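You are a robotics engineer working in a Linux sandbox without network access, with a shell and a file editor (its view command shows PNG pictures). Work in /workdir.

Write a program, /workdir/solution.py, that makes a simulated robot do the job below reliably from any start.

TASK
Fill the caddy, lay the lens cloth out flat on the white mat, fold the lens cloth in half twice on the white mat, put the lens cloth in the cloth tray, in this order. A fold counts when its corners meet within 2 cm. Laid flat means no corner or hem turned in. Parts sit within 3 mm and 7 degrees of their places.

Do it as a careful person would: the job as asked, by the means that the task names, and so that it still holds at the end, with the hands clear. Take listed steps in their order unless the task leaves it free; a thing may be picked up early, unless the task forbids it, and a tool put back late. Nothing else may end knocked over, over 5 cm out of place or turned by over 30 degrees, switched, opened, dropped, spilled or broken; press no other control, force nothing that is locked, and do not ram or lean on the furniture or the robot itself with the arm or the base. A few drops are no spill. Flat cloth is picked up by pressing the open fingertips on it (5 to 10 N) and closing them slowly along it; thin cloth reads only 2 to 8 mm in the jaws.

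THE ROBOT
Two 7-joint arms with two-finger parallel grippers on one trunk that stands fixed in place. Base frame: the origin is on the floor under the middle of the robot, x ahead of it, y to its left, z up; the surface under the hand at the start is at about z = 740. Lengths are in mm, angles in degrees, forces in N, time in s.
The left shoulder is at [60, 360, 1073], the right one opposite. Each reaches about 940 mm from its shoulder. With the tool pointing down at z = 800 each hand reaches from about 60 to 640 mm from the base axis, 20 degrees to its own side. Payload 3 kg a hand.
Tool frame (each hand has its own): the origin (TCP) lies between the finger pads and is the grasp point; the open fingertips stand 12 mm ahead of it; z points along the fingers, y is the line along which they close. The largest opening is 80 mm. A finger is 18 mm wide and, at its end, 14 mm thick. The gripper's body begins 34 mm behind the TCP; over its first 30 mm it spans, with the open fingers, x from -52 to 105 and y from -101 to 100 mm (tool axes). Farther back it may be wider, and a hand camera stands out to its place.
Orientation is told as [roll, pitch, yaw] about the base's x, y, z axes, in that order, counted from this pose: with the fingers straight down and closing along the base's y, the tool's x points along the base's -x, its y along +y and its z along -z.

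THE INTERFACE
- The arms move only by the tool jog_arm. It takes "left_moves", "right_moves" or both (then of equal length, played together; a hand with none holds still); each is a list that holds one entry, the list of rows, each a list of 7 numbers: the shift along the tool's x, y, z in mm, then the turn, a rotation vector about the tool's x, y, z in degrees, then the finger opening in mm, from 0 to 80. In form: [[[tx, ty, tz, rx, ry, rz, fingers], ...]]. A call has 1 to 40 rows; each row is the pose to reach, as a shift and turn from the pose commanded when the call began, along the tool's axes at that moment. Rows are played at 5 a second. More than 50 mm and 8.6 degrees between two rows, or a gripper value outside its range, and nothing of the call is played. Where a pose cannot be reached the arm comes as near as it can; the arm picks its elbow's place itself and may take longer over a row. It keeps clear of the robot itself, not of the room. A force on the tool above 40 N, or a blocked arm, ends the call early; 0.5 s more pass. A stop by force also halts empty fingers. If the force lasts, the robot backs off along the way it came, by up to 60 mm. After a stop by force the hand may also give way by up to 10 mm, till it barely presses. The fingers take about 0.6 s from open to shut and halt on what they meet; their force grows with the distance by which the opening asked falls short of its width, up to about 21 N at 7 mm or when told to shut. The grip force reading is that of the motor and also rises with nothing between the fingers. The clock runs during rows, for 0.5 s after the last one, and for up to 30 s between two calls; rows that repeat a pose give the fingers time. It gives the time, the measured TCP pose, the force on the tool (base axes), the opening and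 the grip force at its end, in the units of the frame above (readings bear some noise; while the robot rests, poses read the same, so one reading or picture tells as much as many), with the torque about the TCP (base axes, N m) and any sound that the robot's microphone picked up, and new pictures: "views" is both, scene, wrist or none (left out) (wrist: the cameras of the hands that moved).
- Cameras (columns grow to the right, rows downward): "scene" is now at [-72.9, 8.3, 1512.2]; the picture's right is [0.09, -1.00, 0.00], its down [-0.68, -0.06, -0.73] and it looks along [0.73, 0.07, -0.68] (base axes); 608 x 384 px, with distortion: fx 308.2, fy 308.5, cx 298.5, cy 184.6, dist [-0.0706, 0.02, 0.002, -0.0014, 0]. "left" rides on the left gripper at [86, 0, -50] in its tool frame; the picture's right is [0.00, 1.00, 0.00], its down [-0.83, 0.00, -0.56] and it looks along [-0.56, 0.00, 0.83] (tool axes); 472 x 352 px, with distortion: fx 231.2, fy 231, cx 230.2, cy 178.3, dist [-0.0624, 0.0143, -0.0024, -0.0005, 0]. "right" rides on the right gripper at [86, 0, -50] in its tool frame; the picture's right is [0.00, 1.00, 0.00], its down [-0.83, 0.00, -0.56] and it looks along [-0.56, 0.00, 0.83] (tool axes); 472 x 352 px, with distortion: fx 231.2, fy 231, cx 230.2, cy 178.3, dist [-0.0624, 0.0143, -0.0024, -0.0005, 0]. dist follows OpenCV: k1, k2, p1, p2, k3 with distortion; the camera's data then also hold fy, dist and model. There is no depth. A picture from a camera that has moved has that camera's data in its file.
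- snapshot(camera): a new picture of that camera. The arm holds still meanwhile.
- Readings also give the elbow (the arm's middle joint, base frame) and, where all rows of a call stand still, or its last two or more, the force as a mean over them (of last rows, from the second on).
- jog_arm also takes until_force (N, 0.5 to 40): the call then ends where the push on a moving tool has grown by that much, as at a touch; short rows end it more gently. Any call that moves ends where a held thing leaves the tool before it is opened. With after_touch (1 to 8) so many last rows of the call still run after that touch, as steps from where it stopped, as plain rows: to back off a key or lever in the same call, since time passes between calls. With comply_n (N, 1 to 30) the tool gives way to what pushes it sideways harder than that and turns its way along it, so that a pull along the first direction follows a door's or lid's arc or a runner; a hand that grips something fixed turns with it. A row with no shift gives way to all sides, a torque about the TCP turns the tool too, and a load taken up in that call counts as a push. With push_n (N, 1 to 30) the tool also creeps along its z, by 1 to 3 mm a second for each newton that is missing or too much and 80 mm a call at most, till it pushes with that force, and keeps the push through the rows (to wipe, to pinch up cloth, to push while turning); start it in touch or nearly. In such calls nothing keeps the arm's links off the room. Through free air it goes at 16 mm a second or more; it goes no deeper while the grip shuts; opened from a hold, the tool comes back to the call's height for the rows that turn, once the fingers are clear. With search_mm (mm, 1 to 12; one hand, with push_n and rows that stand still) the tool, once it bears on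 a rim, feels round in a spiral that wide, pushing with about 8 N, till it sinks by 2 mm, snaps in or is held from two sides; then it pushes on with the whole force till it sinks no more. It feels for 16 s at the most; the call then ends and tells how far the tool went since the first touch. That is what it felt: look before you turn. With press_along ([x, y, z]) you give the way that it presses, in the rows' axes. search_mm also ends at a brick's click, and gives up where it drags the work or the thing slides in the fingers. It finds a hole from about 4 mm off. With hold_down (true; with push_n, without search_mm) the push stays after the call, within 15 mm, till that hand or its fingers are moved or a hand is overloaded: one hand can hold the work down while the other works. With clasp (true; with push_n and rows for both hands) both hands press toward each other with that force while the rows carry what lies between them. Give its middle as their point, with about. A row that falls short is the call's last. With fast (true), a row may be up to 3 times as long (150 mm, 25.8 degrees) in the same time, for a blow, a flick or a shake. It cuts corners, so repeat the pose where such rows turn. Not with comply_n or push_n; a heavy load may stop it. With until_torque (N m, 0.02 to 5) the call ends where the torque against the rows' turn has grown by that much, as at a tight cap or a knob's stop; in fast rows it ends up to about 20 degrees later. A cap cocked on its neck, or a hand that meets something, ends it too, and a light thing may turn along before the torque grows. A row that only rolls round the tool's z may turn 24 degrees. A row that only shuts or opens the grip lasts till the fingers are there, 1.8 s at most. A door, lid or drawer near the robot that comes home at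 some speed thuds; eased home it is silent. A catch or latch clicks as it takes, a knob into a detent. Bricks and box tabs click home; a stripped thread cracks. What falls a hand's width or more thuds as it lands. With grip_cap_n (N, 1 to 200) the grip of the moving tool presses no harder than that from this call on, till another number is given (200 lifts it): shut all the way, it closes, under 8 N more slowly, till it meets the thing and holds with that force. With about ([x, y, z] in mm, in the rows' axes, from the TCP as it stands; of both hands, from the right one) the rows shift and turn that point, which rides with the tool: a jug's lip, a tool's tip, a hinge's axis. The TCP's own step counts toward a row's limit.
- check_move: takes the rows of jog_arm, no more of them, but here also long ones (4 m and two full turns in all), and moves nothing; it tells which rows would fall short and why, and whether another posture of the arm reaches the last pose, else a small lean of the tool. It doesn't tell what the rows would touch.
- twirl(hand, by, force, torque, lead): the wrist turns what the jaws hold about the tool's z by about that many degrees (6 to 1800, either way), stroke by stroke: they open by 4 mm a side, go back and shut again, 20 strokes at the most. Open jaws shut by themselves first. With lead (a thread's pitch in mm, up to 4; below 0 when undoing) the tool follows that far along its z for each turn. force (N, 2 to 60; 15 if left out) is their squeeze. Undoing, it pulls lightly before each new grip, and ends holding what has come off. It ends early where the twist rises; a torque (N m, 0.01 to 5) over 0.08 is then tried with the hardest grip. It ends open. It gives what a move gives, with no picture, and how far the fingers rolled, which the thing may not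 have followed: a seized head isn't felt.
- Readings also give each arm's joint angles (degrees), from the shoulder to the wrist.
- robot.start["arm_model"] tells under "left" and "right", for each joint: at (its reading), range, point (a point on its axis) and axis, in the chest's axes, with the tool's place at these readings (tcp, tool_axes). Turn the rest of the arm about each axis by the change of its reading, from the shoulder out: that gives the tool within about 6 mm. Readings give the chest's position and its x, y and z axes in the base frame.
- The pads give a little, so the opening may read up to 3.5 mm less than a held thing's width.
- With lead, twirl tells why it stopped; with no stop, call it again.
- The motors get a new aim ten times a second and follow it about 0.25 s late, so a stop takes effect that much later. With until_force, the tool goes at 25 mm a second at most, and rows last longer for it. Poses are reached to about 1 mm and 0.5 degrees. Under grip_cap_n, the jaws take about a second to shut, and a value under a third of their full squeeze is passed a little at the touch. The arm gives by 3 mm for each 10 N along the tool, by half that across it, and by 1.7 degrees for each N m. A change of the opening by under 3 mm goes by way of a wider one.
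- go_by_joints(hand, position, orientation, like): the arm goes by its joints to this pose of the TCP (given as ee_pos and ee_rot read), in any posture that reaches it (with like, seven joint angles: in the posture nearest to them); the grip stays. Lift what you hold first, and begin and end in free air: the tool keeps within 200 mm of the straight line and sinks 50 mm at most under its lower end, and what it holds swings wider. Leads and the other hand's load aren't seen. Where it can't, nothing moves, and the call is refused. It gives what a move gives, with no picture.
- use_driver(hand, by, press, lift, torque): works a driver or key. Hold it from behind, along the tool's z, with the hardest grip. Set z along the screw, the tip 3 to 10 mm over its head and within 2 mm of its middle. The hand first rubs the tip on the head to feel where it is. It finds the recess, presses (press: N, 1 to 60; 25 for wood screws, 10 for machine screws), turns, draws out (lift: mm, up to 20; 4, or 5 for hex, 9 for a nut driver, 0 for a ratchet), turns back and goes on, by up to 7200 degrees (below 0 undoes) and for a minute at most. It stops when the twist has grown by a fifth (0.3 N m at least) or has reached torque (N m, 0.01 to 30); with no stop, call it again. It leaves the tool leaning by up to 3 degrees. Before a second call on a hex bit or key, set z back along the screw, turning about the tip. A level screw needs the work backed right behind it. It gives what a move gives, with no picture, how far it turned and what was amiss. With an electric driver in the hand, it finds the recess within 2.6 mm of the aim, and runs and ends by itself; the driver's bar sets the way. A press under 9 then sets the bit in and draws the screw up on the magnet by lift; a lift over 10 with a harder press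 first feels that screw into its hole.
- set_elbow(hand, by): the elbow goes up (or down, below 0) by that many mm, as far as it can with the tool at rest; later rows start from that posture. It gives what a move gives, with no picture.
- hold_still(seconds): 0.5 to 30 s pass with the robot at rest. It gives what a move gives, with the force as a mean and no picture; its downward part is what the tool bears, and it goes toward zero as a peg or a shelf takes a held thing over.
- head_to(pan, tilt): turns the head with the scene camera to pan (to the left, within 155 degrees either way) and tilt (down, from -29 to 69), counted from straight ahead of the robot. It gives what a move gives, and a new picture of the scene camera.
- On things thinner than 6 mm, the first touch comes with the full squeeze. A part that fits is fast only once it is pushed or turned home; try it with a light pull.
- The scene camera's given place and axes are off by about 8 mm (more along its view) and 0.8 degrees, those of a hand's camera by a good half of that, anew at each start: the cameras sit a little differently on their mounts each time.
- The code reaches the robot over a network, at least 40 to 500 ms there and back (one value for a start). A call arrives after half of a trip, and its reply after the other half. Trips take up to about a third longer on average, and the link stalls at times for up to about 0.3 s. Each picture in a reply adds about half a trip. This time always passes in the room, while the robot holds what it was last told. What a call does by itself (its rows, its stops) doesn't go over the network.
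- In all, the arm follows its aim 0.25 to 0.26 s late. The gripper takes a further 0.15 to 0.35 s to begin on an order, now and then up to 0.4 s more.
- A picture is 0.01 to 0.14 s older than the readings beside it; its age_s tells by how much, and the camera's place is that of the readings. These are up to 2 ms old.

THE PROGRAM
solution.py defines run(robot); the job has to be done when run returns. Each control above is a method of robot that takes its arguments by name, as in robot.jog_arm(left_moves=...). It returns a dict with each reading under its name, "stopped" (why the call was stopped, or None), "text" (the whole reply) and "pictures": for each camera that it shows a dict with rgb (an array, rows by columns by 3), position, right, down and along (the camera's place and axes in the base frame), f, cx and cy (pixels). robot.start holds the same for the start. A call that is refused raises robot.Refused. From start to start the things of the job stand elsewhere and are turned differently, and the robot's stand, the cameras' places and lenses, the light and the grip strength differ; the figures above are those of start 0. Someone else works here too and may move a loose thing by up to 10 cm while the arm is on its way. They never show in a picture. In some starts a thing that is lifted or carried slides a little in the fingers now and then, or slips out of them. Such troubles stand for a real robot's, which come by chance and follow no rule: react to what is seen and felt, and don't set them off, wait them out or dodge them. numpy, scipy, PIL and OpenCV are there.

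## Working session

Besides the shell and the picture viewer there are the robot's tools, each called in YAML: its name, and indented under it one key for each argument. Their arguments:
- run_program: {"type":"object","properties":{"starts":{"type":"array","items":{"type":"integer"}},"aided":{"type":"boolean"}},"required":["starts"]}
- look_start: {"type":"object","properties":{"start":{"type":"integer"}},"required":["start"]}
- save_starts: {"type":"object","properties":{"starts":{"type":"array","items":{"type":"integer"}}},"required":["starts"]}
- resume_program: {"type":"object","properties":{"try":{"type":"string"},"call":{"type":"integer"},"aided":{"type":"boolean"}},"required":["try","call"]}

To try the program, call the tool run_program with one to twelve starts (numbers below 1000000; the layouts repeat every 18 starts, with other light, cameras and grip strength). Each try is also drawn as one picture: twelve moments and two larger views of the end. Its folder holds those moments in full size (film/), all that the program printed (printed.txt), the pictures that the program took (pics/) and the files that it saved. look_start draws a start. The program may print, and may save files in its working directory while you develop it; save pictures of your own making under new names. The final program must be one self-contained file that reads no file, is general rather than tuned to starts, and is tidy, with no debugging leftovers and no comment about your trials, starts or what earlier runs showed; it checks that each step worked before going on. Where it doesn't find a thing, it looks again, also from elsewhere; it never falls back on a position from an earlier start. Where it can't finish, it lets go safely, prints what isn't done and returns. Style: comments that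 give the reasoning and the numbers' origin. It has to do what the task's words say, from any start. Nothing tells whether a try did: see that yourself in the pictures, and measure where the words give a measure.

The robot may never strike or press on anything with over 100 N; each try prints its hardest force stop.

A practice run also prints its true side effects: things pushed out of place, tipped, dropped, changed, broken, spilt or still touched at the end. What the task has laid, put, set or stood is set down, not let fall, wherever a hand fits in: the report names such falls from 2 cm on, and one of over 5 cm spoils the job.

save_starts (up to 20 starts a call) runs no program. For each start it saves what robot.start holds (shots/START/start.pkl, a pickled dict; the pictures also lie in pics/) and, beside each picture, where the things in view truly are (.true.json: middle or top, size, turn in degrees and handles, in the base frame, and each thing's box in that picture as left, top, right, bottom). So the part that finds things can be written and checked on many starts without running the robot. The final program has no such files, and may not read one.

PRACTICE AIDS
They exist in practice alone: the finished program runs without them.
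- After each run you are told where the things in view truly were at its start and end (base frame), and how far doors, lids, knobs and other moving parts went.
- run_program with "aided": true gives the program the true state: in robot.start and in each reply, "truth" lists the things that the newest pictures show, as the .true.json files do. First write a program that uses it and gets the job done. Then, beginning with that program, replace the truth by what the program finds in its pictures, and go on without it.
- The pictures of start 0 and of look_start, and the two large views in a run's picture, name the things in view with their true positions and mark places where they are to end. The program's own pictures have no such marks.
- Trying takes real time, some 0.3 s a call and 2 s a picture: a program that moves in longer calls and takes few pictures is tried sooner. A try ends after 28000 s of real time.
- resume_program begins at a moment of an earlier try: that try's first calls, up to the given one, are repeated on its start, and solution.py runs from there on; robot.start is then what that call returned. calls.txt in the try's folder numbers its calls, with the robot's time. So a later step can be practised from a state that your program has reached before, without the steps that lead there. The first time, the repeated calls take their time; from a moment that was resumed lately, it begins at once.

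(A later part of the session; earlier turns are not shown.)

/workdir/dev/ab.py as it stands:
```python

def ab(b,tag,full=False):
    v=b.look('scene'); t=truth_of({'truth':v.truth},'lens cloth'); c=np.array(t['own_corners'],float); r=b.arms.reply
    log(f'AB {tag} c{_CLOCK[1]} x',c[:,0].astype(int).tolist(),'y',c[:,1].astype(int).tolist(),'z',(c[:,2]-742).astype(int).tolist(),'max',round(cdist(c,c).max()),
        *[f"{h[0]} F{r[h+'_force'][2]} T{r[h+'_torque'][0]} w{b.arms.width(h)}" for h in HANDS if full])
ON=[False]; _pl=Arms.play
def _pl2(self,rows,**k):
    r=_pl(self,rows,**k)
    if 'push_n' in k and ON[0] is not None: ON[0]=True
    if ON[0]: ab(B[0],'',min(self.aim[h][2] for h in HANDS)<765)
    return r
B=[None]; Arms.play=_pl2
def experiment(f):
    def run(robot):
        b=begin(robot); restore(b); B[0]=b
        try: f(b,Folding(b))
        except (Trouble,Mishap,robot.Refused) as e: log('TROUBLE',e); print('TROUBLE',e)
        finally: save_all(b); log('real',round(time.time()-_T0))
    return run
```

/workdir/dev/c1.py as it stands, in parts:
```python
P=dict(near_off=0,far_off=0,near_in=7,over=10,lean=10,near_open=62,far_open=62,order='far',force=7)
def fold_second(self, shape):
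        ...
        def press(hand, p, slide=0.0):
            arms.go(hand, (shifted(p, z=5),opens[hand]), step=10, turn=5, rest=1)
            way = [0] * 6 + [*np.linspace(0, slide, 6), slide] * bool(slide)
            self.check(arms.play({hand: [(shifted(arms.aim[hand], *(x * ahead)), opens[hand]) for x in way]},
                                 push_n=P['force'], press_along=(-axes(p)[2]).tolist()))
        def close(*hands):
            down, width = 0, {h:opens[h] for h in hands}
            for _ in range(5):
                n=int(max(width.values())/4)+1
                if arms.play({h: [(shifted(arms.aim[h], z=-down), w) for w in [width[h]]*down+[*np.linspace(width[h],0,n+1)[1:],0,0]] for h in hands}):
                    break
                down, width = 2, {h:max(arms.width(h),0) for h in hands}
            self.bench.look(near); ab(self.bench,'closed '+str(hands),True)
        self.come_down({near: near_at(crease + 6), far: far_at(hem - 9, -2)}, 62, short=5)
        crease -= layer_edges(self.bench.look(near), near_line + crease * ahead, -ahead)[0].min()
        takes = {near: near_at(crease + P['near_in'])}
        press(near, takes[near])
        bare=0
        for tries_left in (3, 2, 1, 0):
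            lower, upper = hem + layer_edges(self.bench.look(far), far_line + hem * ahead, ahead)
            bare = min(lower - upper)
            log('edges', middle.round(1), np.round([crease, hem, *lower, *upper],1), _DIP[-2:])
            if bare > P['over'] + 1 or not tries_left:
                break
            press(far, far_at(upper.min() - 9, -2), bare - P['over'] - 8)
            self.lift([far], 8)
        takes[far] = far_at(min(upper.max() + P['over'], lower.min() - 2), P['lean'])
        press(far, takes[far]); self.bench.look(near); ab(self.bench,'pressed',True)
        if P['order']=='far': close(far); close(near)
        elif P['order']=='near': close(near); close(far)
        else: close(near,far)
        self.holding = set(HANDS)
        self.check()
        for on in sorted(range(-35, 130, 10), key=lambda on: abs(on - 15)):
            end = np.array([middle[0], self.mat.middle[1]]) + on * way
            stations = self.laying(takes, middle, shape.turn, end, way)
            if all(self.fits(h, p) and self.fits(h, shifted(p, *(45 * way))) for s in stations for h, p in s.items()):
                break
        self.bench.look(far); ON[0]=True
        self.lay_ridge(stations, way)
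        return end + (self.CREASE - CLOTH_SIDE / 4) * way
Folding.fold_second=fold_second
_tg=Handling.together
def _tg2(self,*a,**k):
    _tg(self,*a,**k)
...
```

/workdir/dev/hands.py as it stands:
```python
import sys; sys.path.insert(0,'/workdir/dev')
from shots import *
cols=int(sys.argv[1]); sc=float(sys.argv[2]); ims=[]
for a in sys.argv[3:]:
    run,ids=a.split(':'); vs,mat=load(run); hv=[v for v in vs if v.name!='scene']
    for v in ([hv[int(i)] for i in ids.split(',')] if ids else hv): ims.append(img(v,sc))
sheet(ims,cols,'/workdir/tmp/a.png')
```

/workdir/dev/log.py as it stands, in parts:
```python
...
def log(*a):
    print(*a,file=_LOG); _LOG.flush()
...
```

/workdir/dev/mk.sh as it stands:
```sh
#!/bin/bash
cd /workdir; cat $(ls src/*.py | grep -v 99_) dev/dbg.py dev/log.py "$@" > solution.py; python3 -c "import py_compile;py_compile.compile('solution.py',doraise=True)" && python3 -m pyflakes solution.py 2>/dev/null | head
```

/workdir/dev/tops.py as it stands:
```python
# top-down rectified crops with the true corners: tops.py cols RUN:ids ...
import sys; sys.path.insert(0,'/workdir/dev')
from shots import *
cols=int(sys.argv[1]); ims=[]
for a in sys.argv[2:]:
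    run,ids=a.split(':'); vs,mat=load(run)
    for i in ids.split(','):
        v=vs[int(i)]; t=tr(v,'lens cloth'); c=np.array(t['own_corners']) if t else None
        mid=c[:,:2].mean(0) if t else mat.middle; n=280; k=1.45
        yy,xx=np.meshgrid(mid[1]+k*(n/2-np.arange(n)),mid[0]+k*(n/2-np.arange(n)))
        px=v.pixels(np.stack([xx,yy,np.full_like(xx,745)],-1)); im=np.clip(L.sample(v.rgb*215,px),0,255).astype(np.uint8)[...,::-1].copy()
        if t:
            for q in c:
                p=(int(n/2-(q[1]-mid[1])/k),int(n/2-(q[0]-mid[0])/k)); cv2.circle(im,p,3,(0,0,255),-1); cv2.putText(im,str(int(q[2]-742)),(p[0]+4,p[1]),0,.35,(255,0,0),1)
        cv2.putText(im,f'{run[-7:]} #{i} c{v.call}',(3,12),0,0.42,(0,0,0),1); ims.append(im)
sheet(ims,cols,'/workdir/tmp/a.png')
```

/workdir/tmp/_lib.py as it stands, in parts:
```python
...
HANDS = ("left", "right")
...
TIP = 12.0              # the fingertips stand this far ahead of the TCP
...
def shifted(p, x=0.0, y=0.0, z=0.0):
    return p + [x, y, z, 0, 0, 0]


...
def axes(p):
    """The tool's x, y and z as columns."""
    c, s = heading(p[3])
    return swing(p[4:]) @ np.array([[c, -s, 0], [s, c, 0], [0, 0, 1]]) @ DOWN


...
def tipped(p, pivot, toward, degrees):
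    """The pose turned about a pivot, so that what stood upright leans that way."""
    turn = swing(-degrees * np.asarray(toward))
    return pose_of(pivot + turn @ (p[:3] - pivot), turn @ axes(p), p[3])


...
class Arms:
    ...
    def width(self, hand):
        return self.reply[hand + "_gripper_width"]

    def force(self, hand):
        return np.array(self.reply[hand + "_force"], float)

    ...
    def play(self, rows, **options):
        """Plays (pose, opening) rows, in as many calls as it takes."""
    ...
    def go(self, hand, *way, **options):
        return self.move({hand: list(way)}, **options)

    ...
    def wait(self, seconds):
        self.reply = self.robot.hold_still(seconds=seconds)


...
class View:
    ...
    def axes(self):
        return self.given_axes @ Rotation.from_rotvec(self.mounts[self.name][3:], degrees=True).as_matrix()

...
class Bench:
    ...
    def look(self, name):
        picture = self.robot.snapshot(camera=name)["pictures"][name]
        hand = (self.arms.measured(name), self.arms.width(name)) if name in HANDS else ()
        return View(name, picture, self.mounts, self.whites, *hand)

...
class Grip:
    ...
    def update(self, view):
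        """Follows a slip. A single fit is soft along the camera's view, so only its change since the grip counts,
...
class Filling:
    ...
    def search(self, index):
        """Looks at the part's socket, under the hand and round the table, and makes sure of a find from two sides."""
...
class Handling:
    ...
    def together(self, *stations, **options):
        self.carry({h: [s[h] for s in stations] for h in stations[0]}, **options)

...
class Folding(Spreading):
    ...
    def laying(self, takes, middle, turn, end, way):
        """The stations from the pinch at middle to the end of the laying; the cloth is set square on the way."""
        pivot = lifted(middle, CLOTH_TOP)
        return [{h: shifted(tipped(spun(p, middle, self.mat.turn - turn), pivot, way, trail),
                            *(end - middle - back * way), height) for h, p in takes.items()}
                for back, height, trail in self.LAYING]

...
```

View /workdir/tmp/a.png

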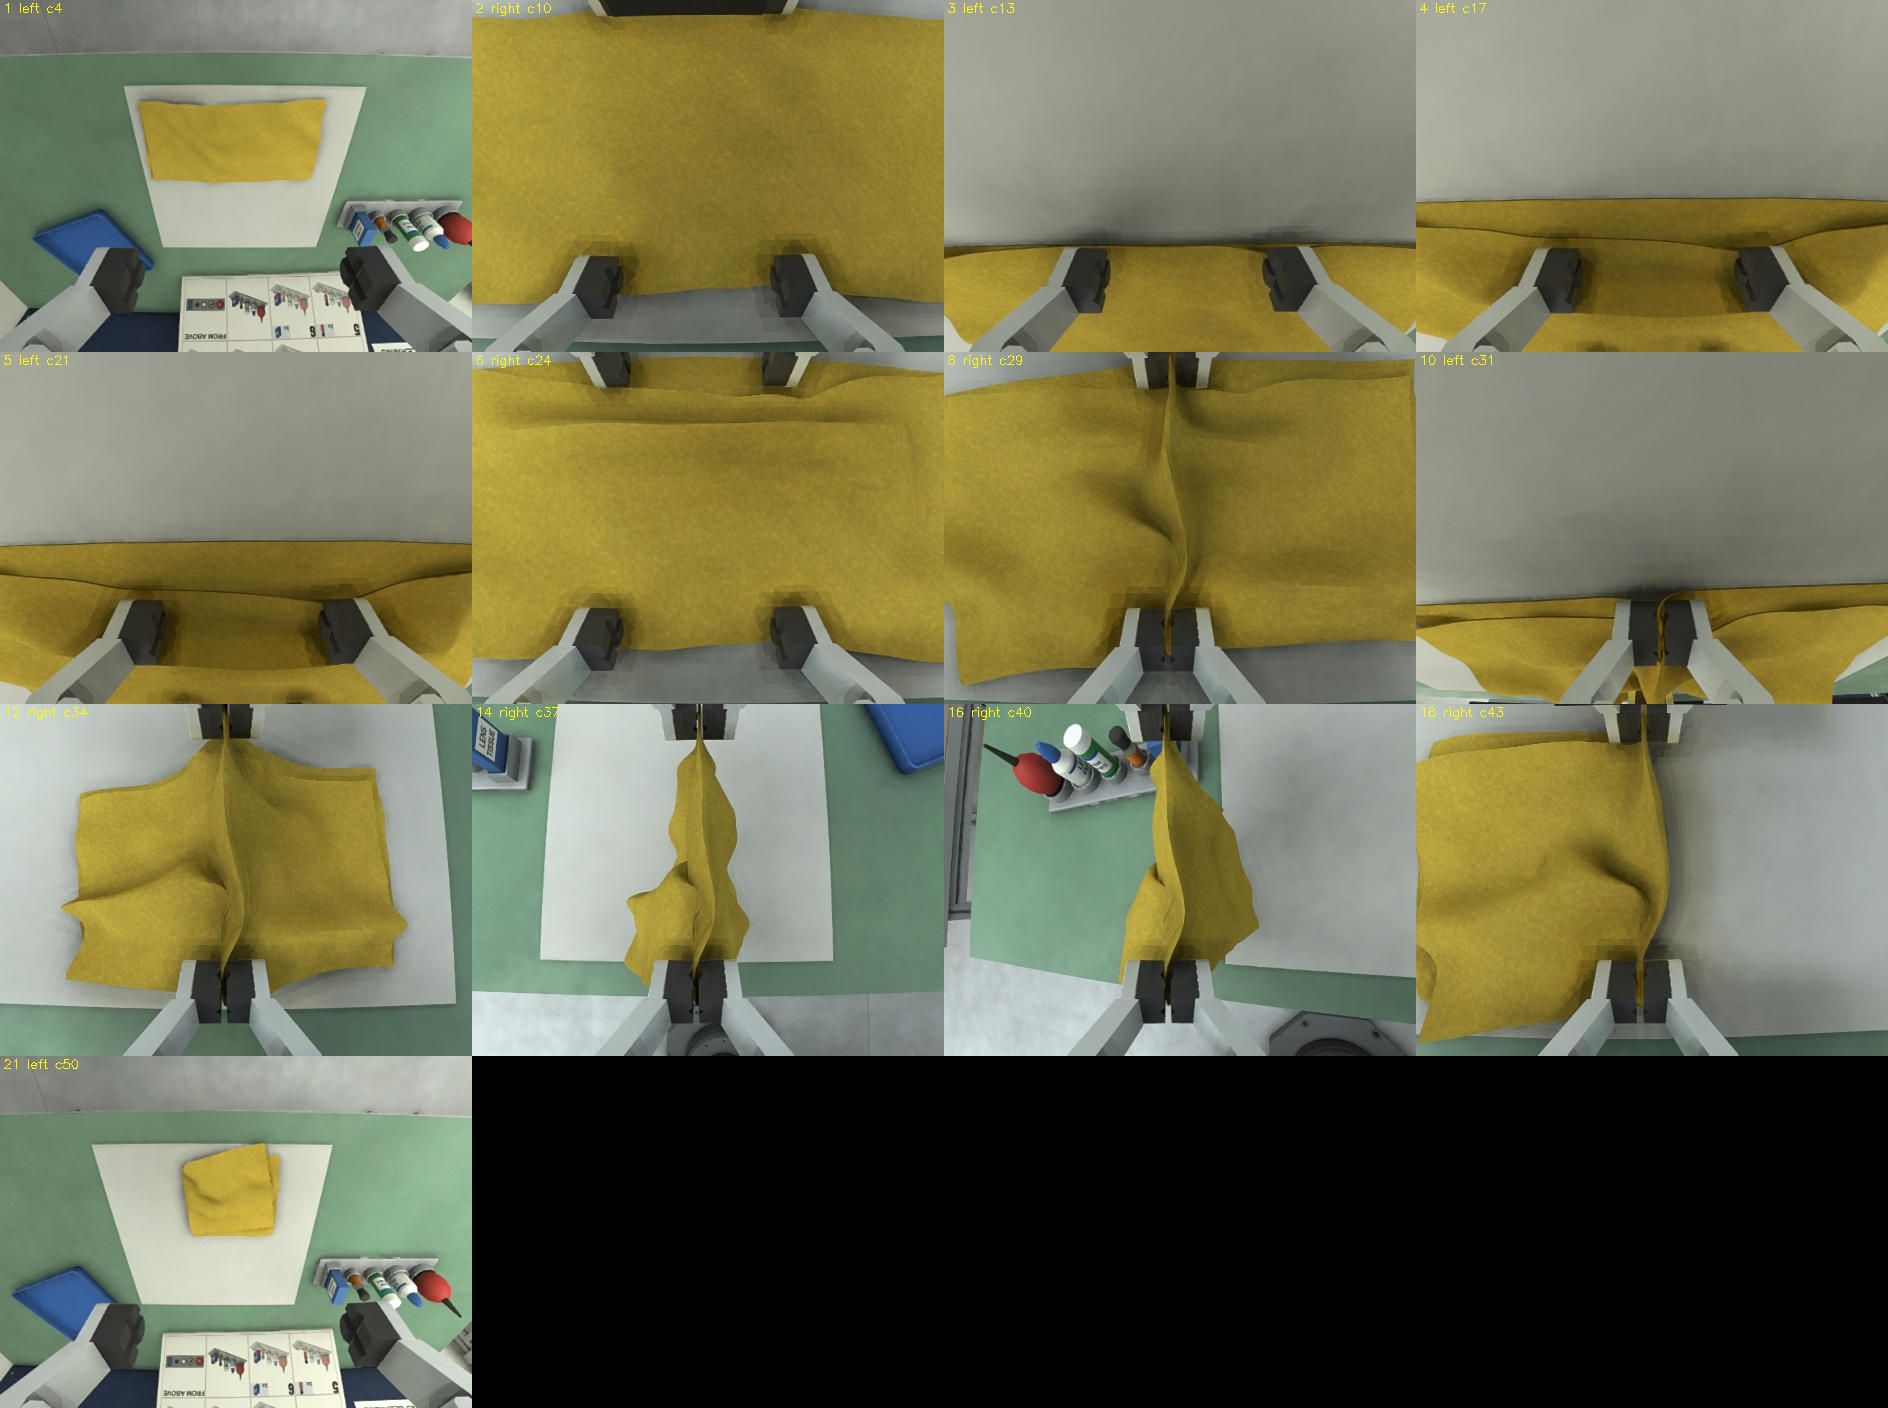

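```bash
cd /workdir; python3 - <<'E'
s=open('dev/c1.py').read()
s=s.replace("        else: close(near,far)\n","""        elif P['order']=='ease':
            for w0,w1 in P['steps']:
                arms.play({h:[(arms.aim[h],w) for w in [*np.linspace(w0,w1,int((w0-w1)/4)+1)[1:],w1,w1]] for h in HANDS})
                self.bench.look(near); ab(self.bench,f'at {w1}',True)
            arms.play({h:[(shifted(arms.aim[h],z=P['ease']),w1)]*2 for h in HANDS})
            ab(self.bench,'eased',True)
            for _ in range(3):
                if arms.play({h:[(arms.aim[h],w) for w in (16,8,0,0,0) if w<=max(arms.width(h) for h in HANDS)+1] for h in HANDS}): break
            self.bench.look(near); ab(self.bench,'closed',True)
        else: close(near,far)
""")
open('dev/c1.py','w').write(s)
E
cat > dev/p.py <<'E'

P.update(near_off=1,far_off=1,over=19,lean=8,order='ease',steps=((62,36),(36,24)),ease=3.5)
E
dev/mk.sh dev/cl.py dev/rs.py dev/ab.py dev/c1.py dev/p.py
```

```text
(no output)
```

resume_program:
  try: "079_start2"
  call: 270
  aided: true

```text
start 2: the program ran to its end; ended at 702 s after 53 calls; force stops 0; side effects: none; picture: runs/087_start2/film.png
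truly, at the start (base frame, mm): air blower middle [714.0, 406.0, 794.0], turned 121.0 degrees; fluid bottle middle [716.0, 522.0, 782.0], turned -25.0 degrees; swab tube middle [568.0, 359.0, 780.0], turned -107.0 degrees; dust brush middle [699.0, 295.0, 773.0], turned 11.0 degrees; tissue pack middle [689.0, 217.0, 772.0], turned 107.0 degrees; lens cloth middle [609.0, -196.0, 764.0], its own corners [[689.0, -186.0, 741.0], [662.0, -259.0, 741.0], [588.0, -286.0, 749.0], [614.0, -101.0, 741.0]], 22% lying open; white mat top [740.0, 100.0, 742.0], turned -90.0 degrees; clean tray top [918.0, -220.0, 744.0], turned -67.0 degrees; caddy middle [810.0, 415.0, 752.0], turned -90.0 degrees
truly, at the end (base frame, mm): air blower middle [810.0, 508.0, 802.0], turned 121.0 degrees; fluid bottle middle [809.0, 453.0, 790.0], turned 20.0 degrees; swab tube middle [809.0, 406.0, 788.0], turned -107.0 degrees; dust brush middle [808.0, 364.0, 781.0], turned 12.0 degrees; tissue pack middle [808.0, 321.0, 778.0], turned -180.0 degrees; lens cloth middle [654.0, 129.0, 749.0], its own corners [[730.0, 204.0, 743.0], [682.0, 198.0, 743.0], [699.0, 193.0, 749.0], [707.0, 204.0, 745.0]], 27% lying open; white mat top [740.0, 100.0, 742.0], turned -90.0 degrees; clean tray top [918.0, -220.0, 744.0], turned -67.0 degrees
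```

```bash
cd /workdir; grep -E 'AB|real|!!|edges|TROUB' runs/087_start2/log.txt; python3 dev/hands.py 3 1.3 087_start2:-10,-9,-8,-7,-6,-5,-4,-2,-1
```

```text
edges [661.3  82. ] [-64.9  69.7  70.7  70.2  70.7  70.2] [0.01, 0.01]
edges [661.3  82. ] [-64.9  69.7  69.7  69.7  44.7  48.2] [0.16, 0.24]
AB pressed c21 x [719, 722, 721, 722] y [-56, -47, 217, 216] z [9, 8, 1, 1] max 273 l F8.0 T0.1 w62.1 r F7.9 T-0.13 w62.1
AB at 36 c24 x [723, 713, 721, 727] y [-48, -43, 211, 204] z [6, 7, 1, 1] max 259 l F6.8 T-0.01 w37.5 r F7.1 T-0.08 w35.3
AB at 24 c27 x [728, 713, 717, 730] y [-42, -38, 207, 199] z [7, 8, 2, 1] max 249 l F6.6 T0.02 w22.6 r F7.9 T-0.05 w23.0
AB eased c29 x [729, 714, 717, 730] y [-42, -39, 207, 199] z [6, 7, 2, 1] max 249 l F0.3 T-0.02 w23.2 r F1.7 T0.02 w22.9
AB closed c32 x [735, 718, 710, 727] y [-34, -32, 202, 200] z [6, 7, 5, 1] max 237 l F2.7 T0.02 w1.5 r F0.3 T-0.02 w2.0
AB  c35 x [737, 718, 707, 724] y [-19, -9, 190, 187] z [5, 6, 2, 1] max 211
AB  c38 x [734, 688, 701, 712] y [81, 64, 109, 89] z [46, 47, 55, 45] max 49
AB  c41 x [736, 683, 699, 713] y [276, 253, 299, 279] z [39, 36, 51, 40] max 58
AB  c44 x [734, 682, 706, 721] y [204, 199, 202, 206] z [1, 1, 9, 3] max 52
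AB  c47 x [730, 682, 698, 707] y [204, 198, 192, 204] z [1, 1, 6, 3] max 48
AB  c49 x [730, 682, 699, 707] y [204, 198, 193, 204] z [1, 1, 7, 3] max 48
AB done c53 x [730, 682, 699, 707] y [204, 198, 193, 204] z [1, 1, 7, 3] max 48
real 336
```

View /workdir/tmp/a.png

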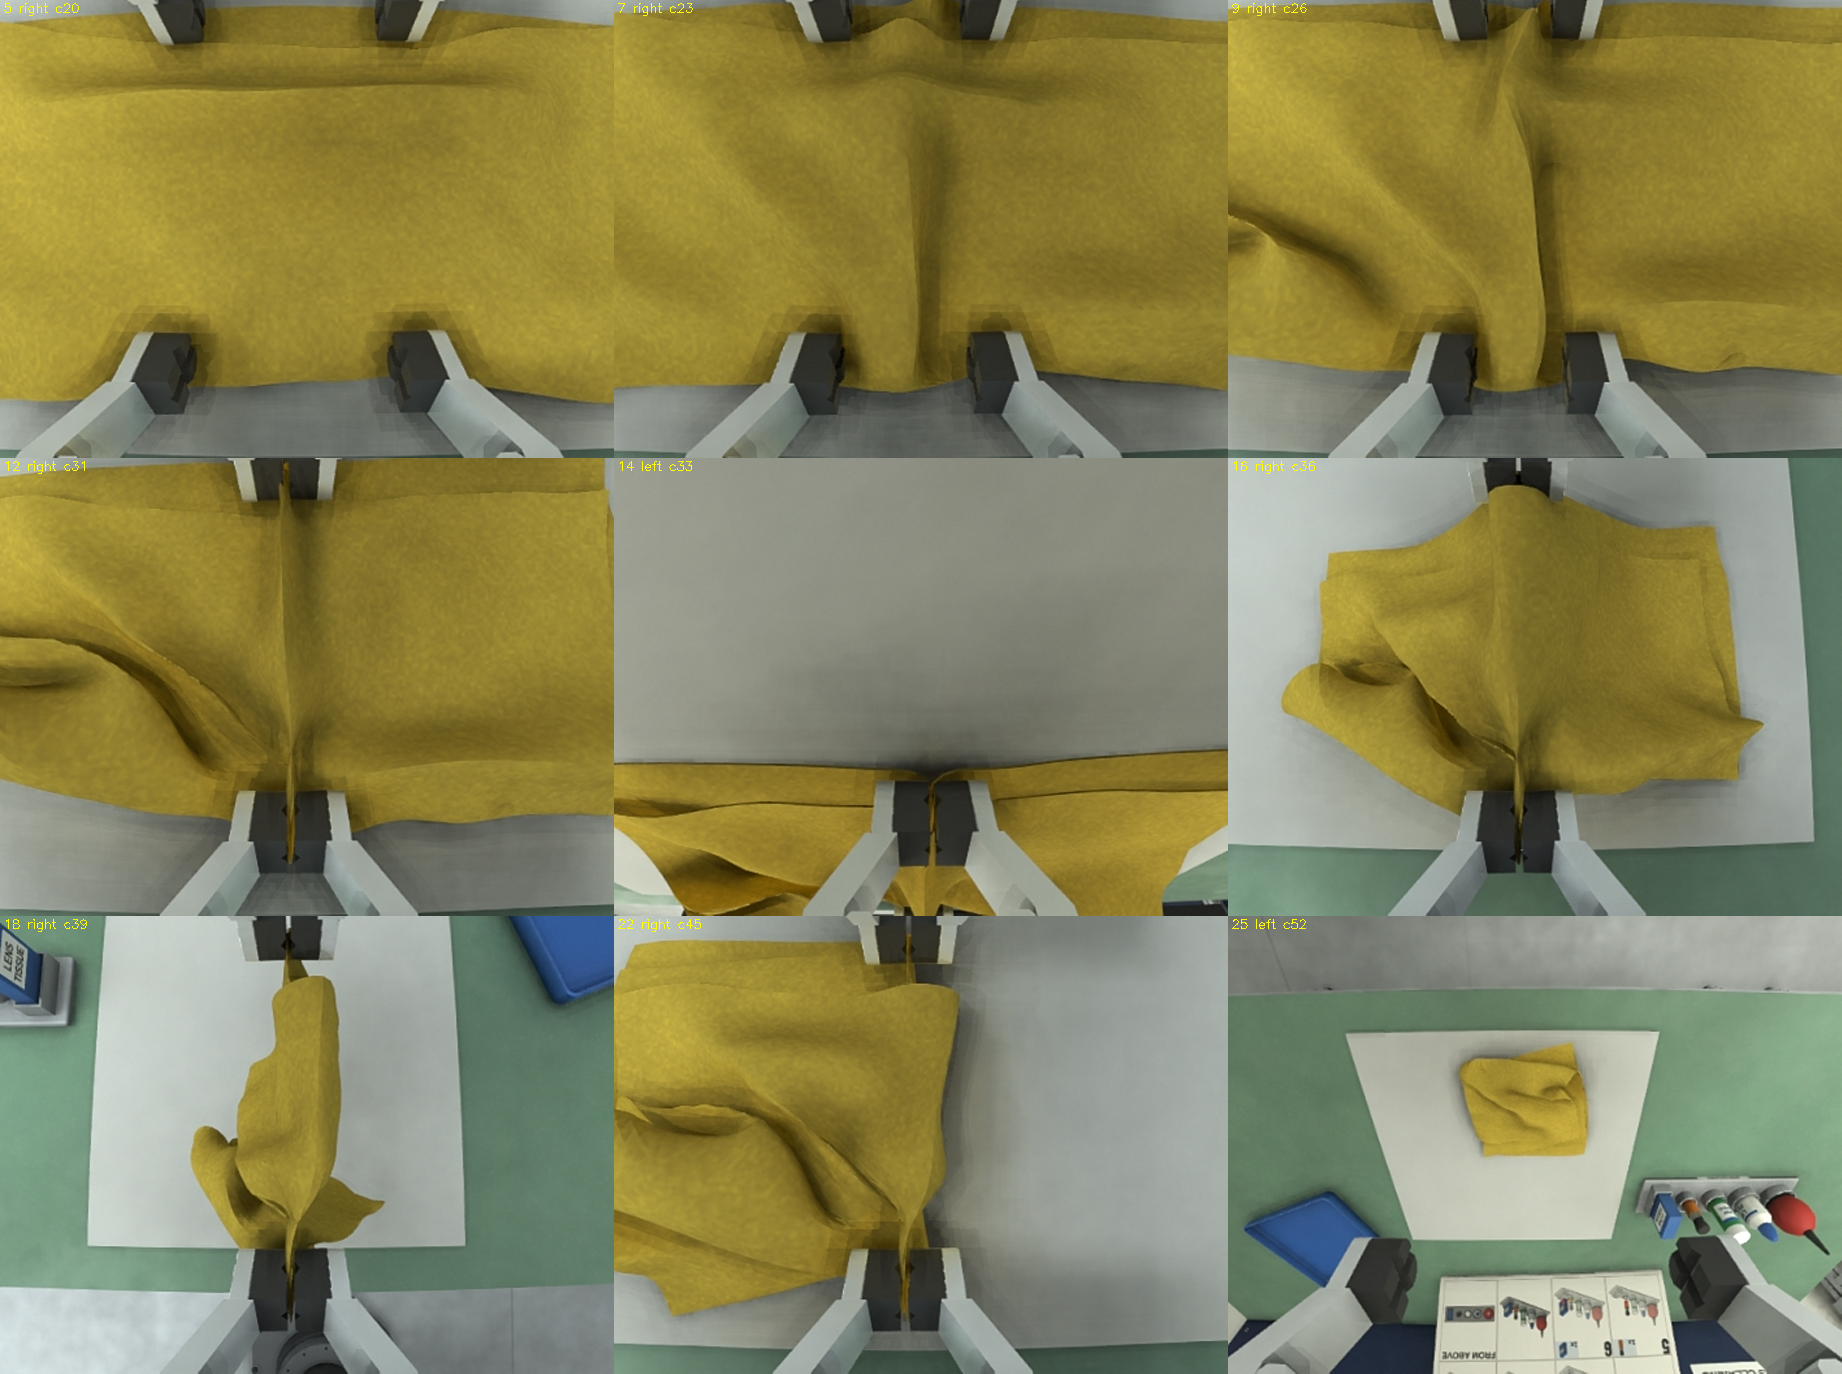

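```bash
cd /workdir; python3 - <<'E'
s=open('dev/c1.py').read()
s=s.replace("""        press(near, takes[near])
""","""        press(near, takes[near])
        for _ in range(P['balance']):
            arms.wait(.6); t=np.array(arms.reply[near+'_torque'])[:2]@ahead; log('AB bal',arms.force(near),arms.reply[near+'_torque'])
            if abs(t)<.025: break
            p=arms.aim[near]; arms.go(near,tipped(p,p[:3]+TIP*axes(p)[:,2],-left,np.clip(t*9,-1.5,1.5)),rest=1)
        if P['light']:
            for _ in range(3):
                f=arms.force(near)[2]
                if f<P['light']+.5: break
                arms.go(near,shifted(arms.aim[near],z=(f-P['light'])/2.2),rest=3); log('AB light',arms.force(near),arms.reply[near+'_torque'])
""")
s=s.replace("down, width = 2, {h","down, width = 1, {h")
s=s.replace("        self.holding = set(HANDS)\n","""        self.holding = set(HANDS)
""")
s=s.replace("""        self.bench.look(far); ON[0]=True
""","""        self.bench.look(far); ON[0]=True
        if P['taut']:
            d={near:-P['taut']/2*ahead,far:P['taut']/2*ahead}
            self.together({h:shifted(arms.aim[h],*d[h],6) for h in HANDS},rest=1)
            takes={h:shifted(takes[h],*d[h]) for h in HANDS}; stations = self.laying(takes, middle, shape.turn, end, way)
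""")
open('dev/c1.py','w').write(s)
E
cat > dev/p.py <<'E'

P.update(near_off=1,far_off=1,near_in=5,over=16,lean=11,order='ease',steps=((62,24),),ease=0,balance=3,light=1.8,taut=4)
E
dev/mk.sh dev/cl.py dev/rs.py dev/ab.py dev/c1.py dev/p.py
```

```text
(no output)
```

resume_program:
  try: "079_start2"
  call: 270
  aided: true

```text
start 2: the program ran to its end; ended at 712 s after 62 calls; force stops 0; side effects: none; picture: runs/088_start2/film.png
truly, at the start (base frame, mm): air blower middle [714.0, 406.0, 794.0], turned 121.0 degrees; fluid bottle middle [716.0, 522.0, 782.0], turned -25.0 degrees; swab tube middle [568.0, 359.0, 780.0], turned -107.0 degrees; dust brush middle [699.0, 295.0, 773.0], turned 11.0 degrees; tissue pack middle [689.0, 217.0, 772.0], turned 107.0 degrees; lens cloth middle [609.0, -196.0, 764.0], its own corners [[689.0, -186.0, 741.0], [662.0, -259.0, 741.0], [588.0, -286.0, 749.0], [614.0, -101.0, 741.0]], 22% lying open; white mat top [740.0, 100.0, 742.0], turned -90.0 degrees; clean tray top [918.0, -220.0, 744.0], turned -67.0 degrees; caddy middle [810.0, 415.0, 752.0], turned -90.0 degrees
truly, at the end (base frame, mm): air blower middle [810.0, 508.0, 802.0], turned 121.0 degrees; fluid bottle middle [809.0, 453.0, 790.0], turned 20.0 degrees; swab tube middle [809.0, 406.0, 788.0], turned -107.0 degrees; dust brush middle [808.0, 364.0, 781.0], turned 12.0 degrees; tissue pack middle [808.0, 321.0, 778.0], turned -180.0 degrees; lens cloth middle [660.0, 138.0, 748.0], its own corners [[733.0, 200.0, 743.0], [720.0, 190.0, 742.0], [720.0, 200.0, 748.0], [715.0, 207.0, 745.0]], 26% lying open; white mat top [740.0, 100.0, 742.0], turned -90.0 degrees; clean tray top [918.0, -220.0, 744.0],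 turned -67.0 degrees
```

```bash
cd /workdir; grep -E 'AB|real|!!|edges|TROUB' runs/088_start2/log.txt; python3 dev/hands.py 3 1.3 088_start2:-10,-9,-8,-7,-5,-1
```

```text
AB bal [-2.3 -2.8  8.7] [-0.17, 0.04, -0.02]
AB bal [-0.4 -1.2  7.7] [0.29, 0.0, 0.01]
AB bal [ 0.4 -1.4  7.5] [0.13, 0.02, -0.03]
AB light [1.3 0.1 3.3] [-0.15, -0.01, 0.03]
AB light [ 1.3 -0.5  4.2] [-0.16, -0.01, 0.06]
AB light [-0.3  0.2  2.1] [-0.14, 0.02, 0.01]
edges [661.3  82. ] [-64.9  69.7  70.2  70.2  70.2  70.2] [0.01, 0.0]
edges [661.3  82. ] [-64.9  69.7  70.2  69.7  49.7  52.2] [0.19, 0.35]
AB pressed c30 x [719, 722, 721, 722] y [-56, -48, 217, 216] z [9, 8, 1, 1] max 273 l F5.9 T-0.1 w61.9 r F2.4 T-0.17 w61.9
AB at 24 c33 x [728, 719, 731, 735] y [-43, -42, 209, 198] z [6, 8, 1, 1] max 252 l F6.0 T0.0 w23.2 r F2.3 T-0.08 w27.2
AB eased c35 x [728, 719, 730, 735] y [-43, -42, 209, 198] z [6, 7, 1, 1] max 252 l F7.0 T0.09 w23.1 r F0.0 T-0.01 w24.6
AB closed c38 x [730, 721, 730, 737] y [-34, -34, 200, 193] z [6, 7, 3, 1] max 234 l F6.3 T0.0 w3.2 r F2.4 T0.04 w1.9
AB  c41 x [730, 720, 728, 736] y [-33, -33, 200, 194] z [6, 7, 3, 1] max 233 l F0.0 T-0.01 w2.9 r F-0.4 T0.0 w1.9
AB  c44 x [730, 720, 720, 726] y [-16, -12, 183, 181] z [5, 7, 3, 1] max 199
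AB  c47 x [731, 711, 709, 710] y [70, 68, 108, 87] z [51, 56, 55, 50] max 44
AB  c50 x [734, 719, 715, 714] y [254, 250, 292, 273] z [42, 45, 47, 42] max 43
AB  c53 x [734, 720, 716, 716] y [200, 190, 206, 207] z [1, 1, 5, 3] max 19
AB  c56 x [733, 720, 720, 715] y [200, 190, 200, 207] z [1, 0, 6, 3] max 19
AB  c58 x [733, 720, 720, 715] y [200, 190, 200, 207] z [1, 0, 6, 3] max 19
AB done c62 x [733, 720, 720, 715] y [200, 190, 200, 207] z [1, 0, 6, 3] max 19
real 384
```

View /workdir/tmp/a.png

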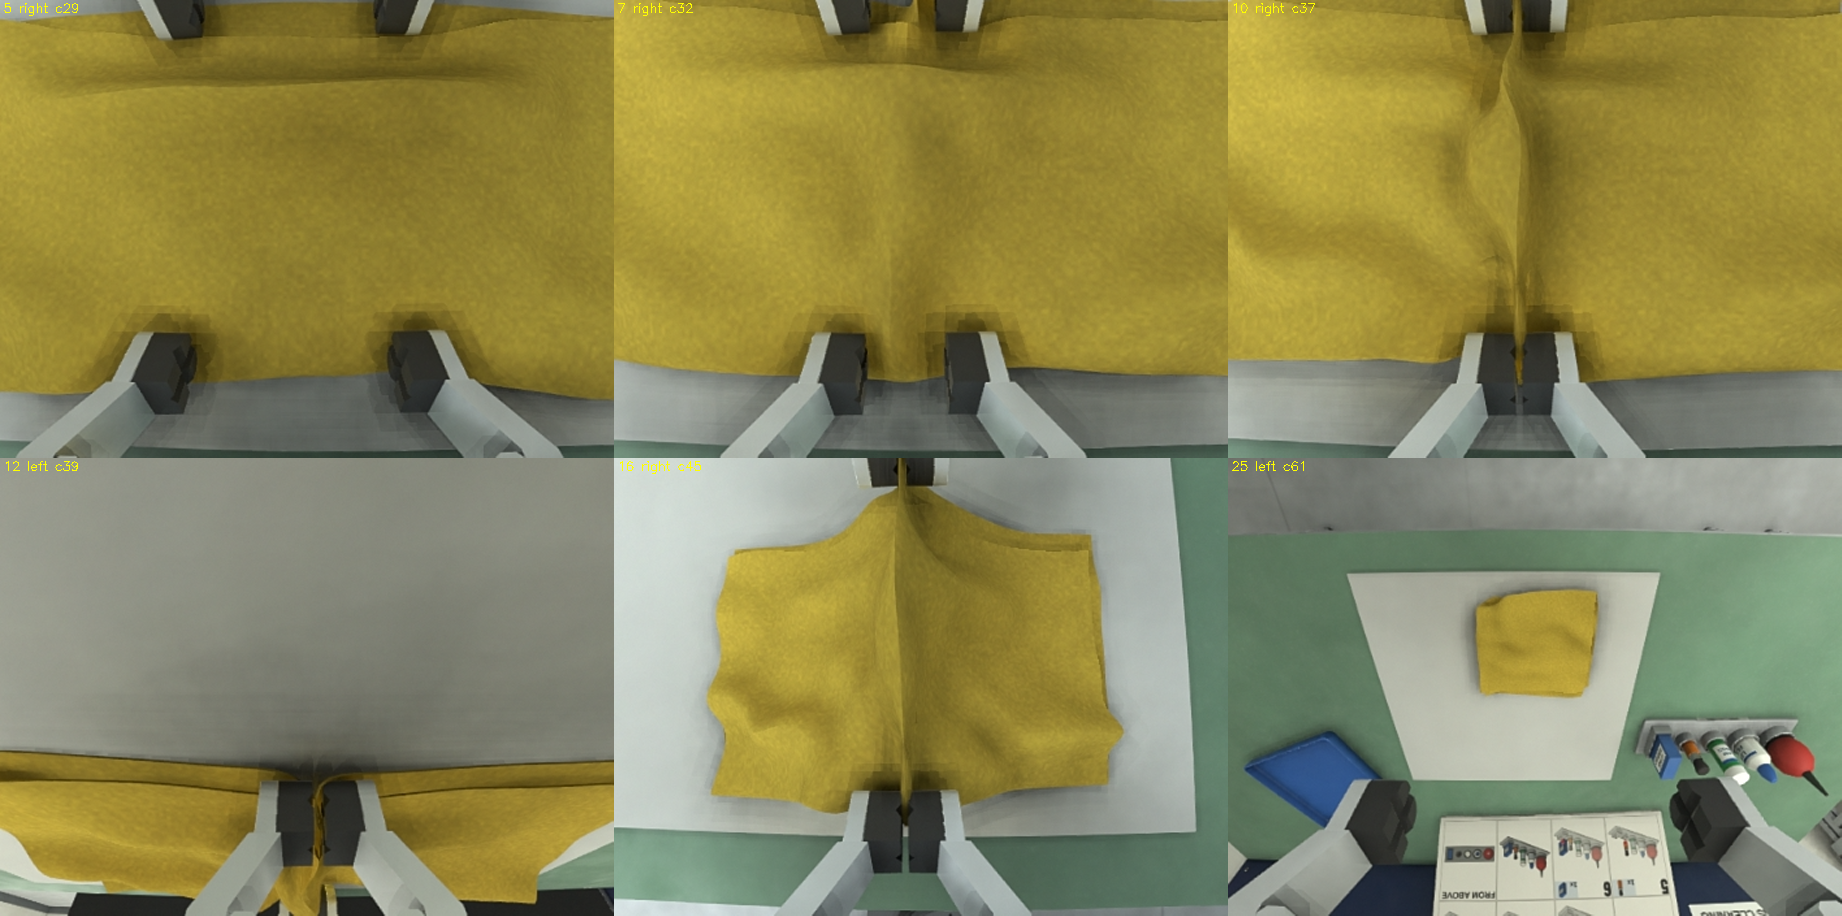

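```bash
cd /workdir; python3 - <<'E'
import re,glob
ids=[]
for d in sorted(glob.glob('runs/080_start*')):
    L=[l for l in open(d+'/log.txt') if 'SEE' in l or '> slide c' in l]
    for i,l in enumerate(L):
        if '> slide c' in l and i+1<len(L) and 'SEE' in L[i-1] and 'SEE' in L[i+1]:
            f=lambda s:(re.search(r'shot (\d+)',s)[1],re.search(r'a0\.\d+',s)[0],re.search(r'\[\d+, \d+\] blunt \d+',s)[0])
            a,b=f(L[i-1]),f(L[i+1]); print(d[9:],*a,'->',*b); ids.append(f"{d[5:]}:{a[0]},{b[0]}")
open('tmp/ids','w').write(' '.join(ids))
E
python3 dev/tops.py 10 $(cat tmp/ids)
```

```text
start0 57 a0.740 [223, 286] blunt 25 -> 58 a0.912 [278, 272] blunt 26
start0 61 a0.715 [207, 288] blunt 19 -> 62 a0.890 [272, 280] blunt 32
start0 78 a0.712 [207, 288] blunt 19 -> 79 a0.887 [260, 276] blunt 14
start0 80 a0.678 [213, 286] blunt 28 -> 81 a0.893 [276, 275] blunt 28
start1 96 a0.699 [208, 290] blunt 21 -> 97 a0.823 [266, 272] blunt 34
start10 57 a0.753 [231, 288] blunt 24 -> 58 a0.925 [278, 276] blunt 21
start12 76 a0.729 [219, 282] blunt 20 -> 77 a0.922 [276, 274] blunt 22
start12 80 a0.766 [223, 288] blunt 16 -> 81 a0.931 [276, 276] blunt 16
start13 46 a0.745 [226, 280] blunt 22 -> 47 a0.915 [277, 276] blunt 22
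start13 50 a0.733 [221, 284] blunt 26 -> 51 a0.920 [277, 274] blunt 18
start15 56 a0.737 [217, 287] blunt 27 -> 57 a0.905 [277, 272] blunt 24
start4 46 a0.750 [226, 287] blunt 22 -> 47 a0.945 [278, 274] blunt 14
start5 60 a0.694 [234, 278] blunt 40 -> 61 a0.912 [280, 272] blunt 20
start5 62 a0.694 [215, 291] blunt 28 -> 63 a0.925 [278, 274] blunt 18
start5 77 a0.720 [211, 288] blunt 19 -> 78 a0.908 [277, 274] blunt 23
start5 81 a0.709 [208, 284] blunt 15 -> 82 a0.861 [276, 273] blunt 30
start8 57 a0.755 [225, 288] blunt 24 -> 58 a0.923 [278, 274] blunt 50
start8 61 a0.744 [222, 287] blunt 21 -> 62 a0.920 [280, 276] blunt 52
start8 74 a0.712 [208, 284] blunt 20 -> 75 a0.924 [278, 278] blunt 52
start8 78 a0.753 [225, 286] blunt 21 -> 79 a0.929 [278, 278] blunt 50
```

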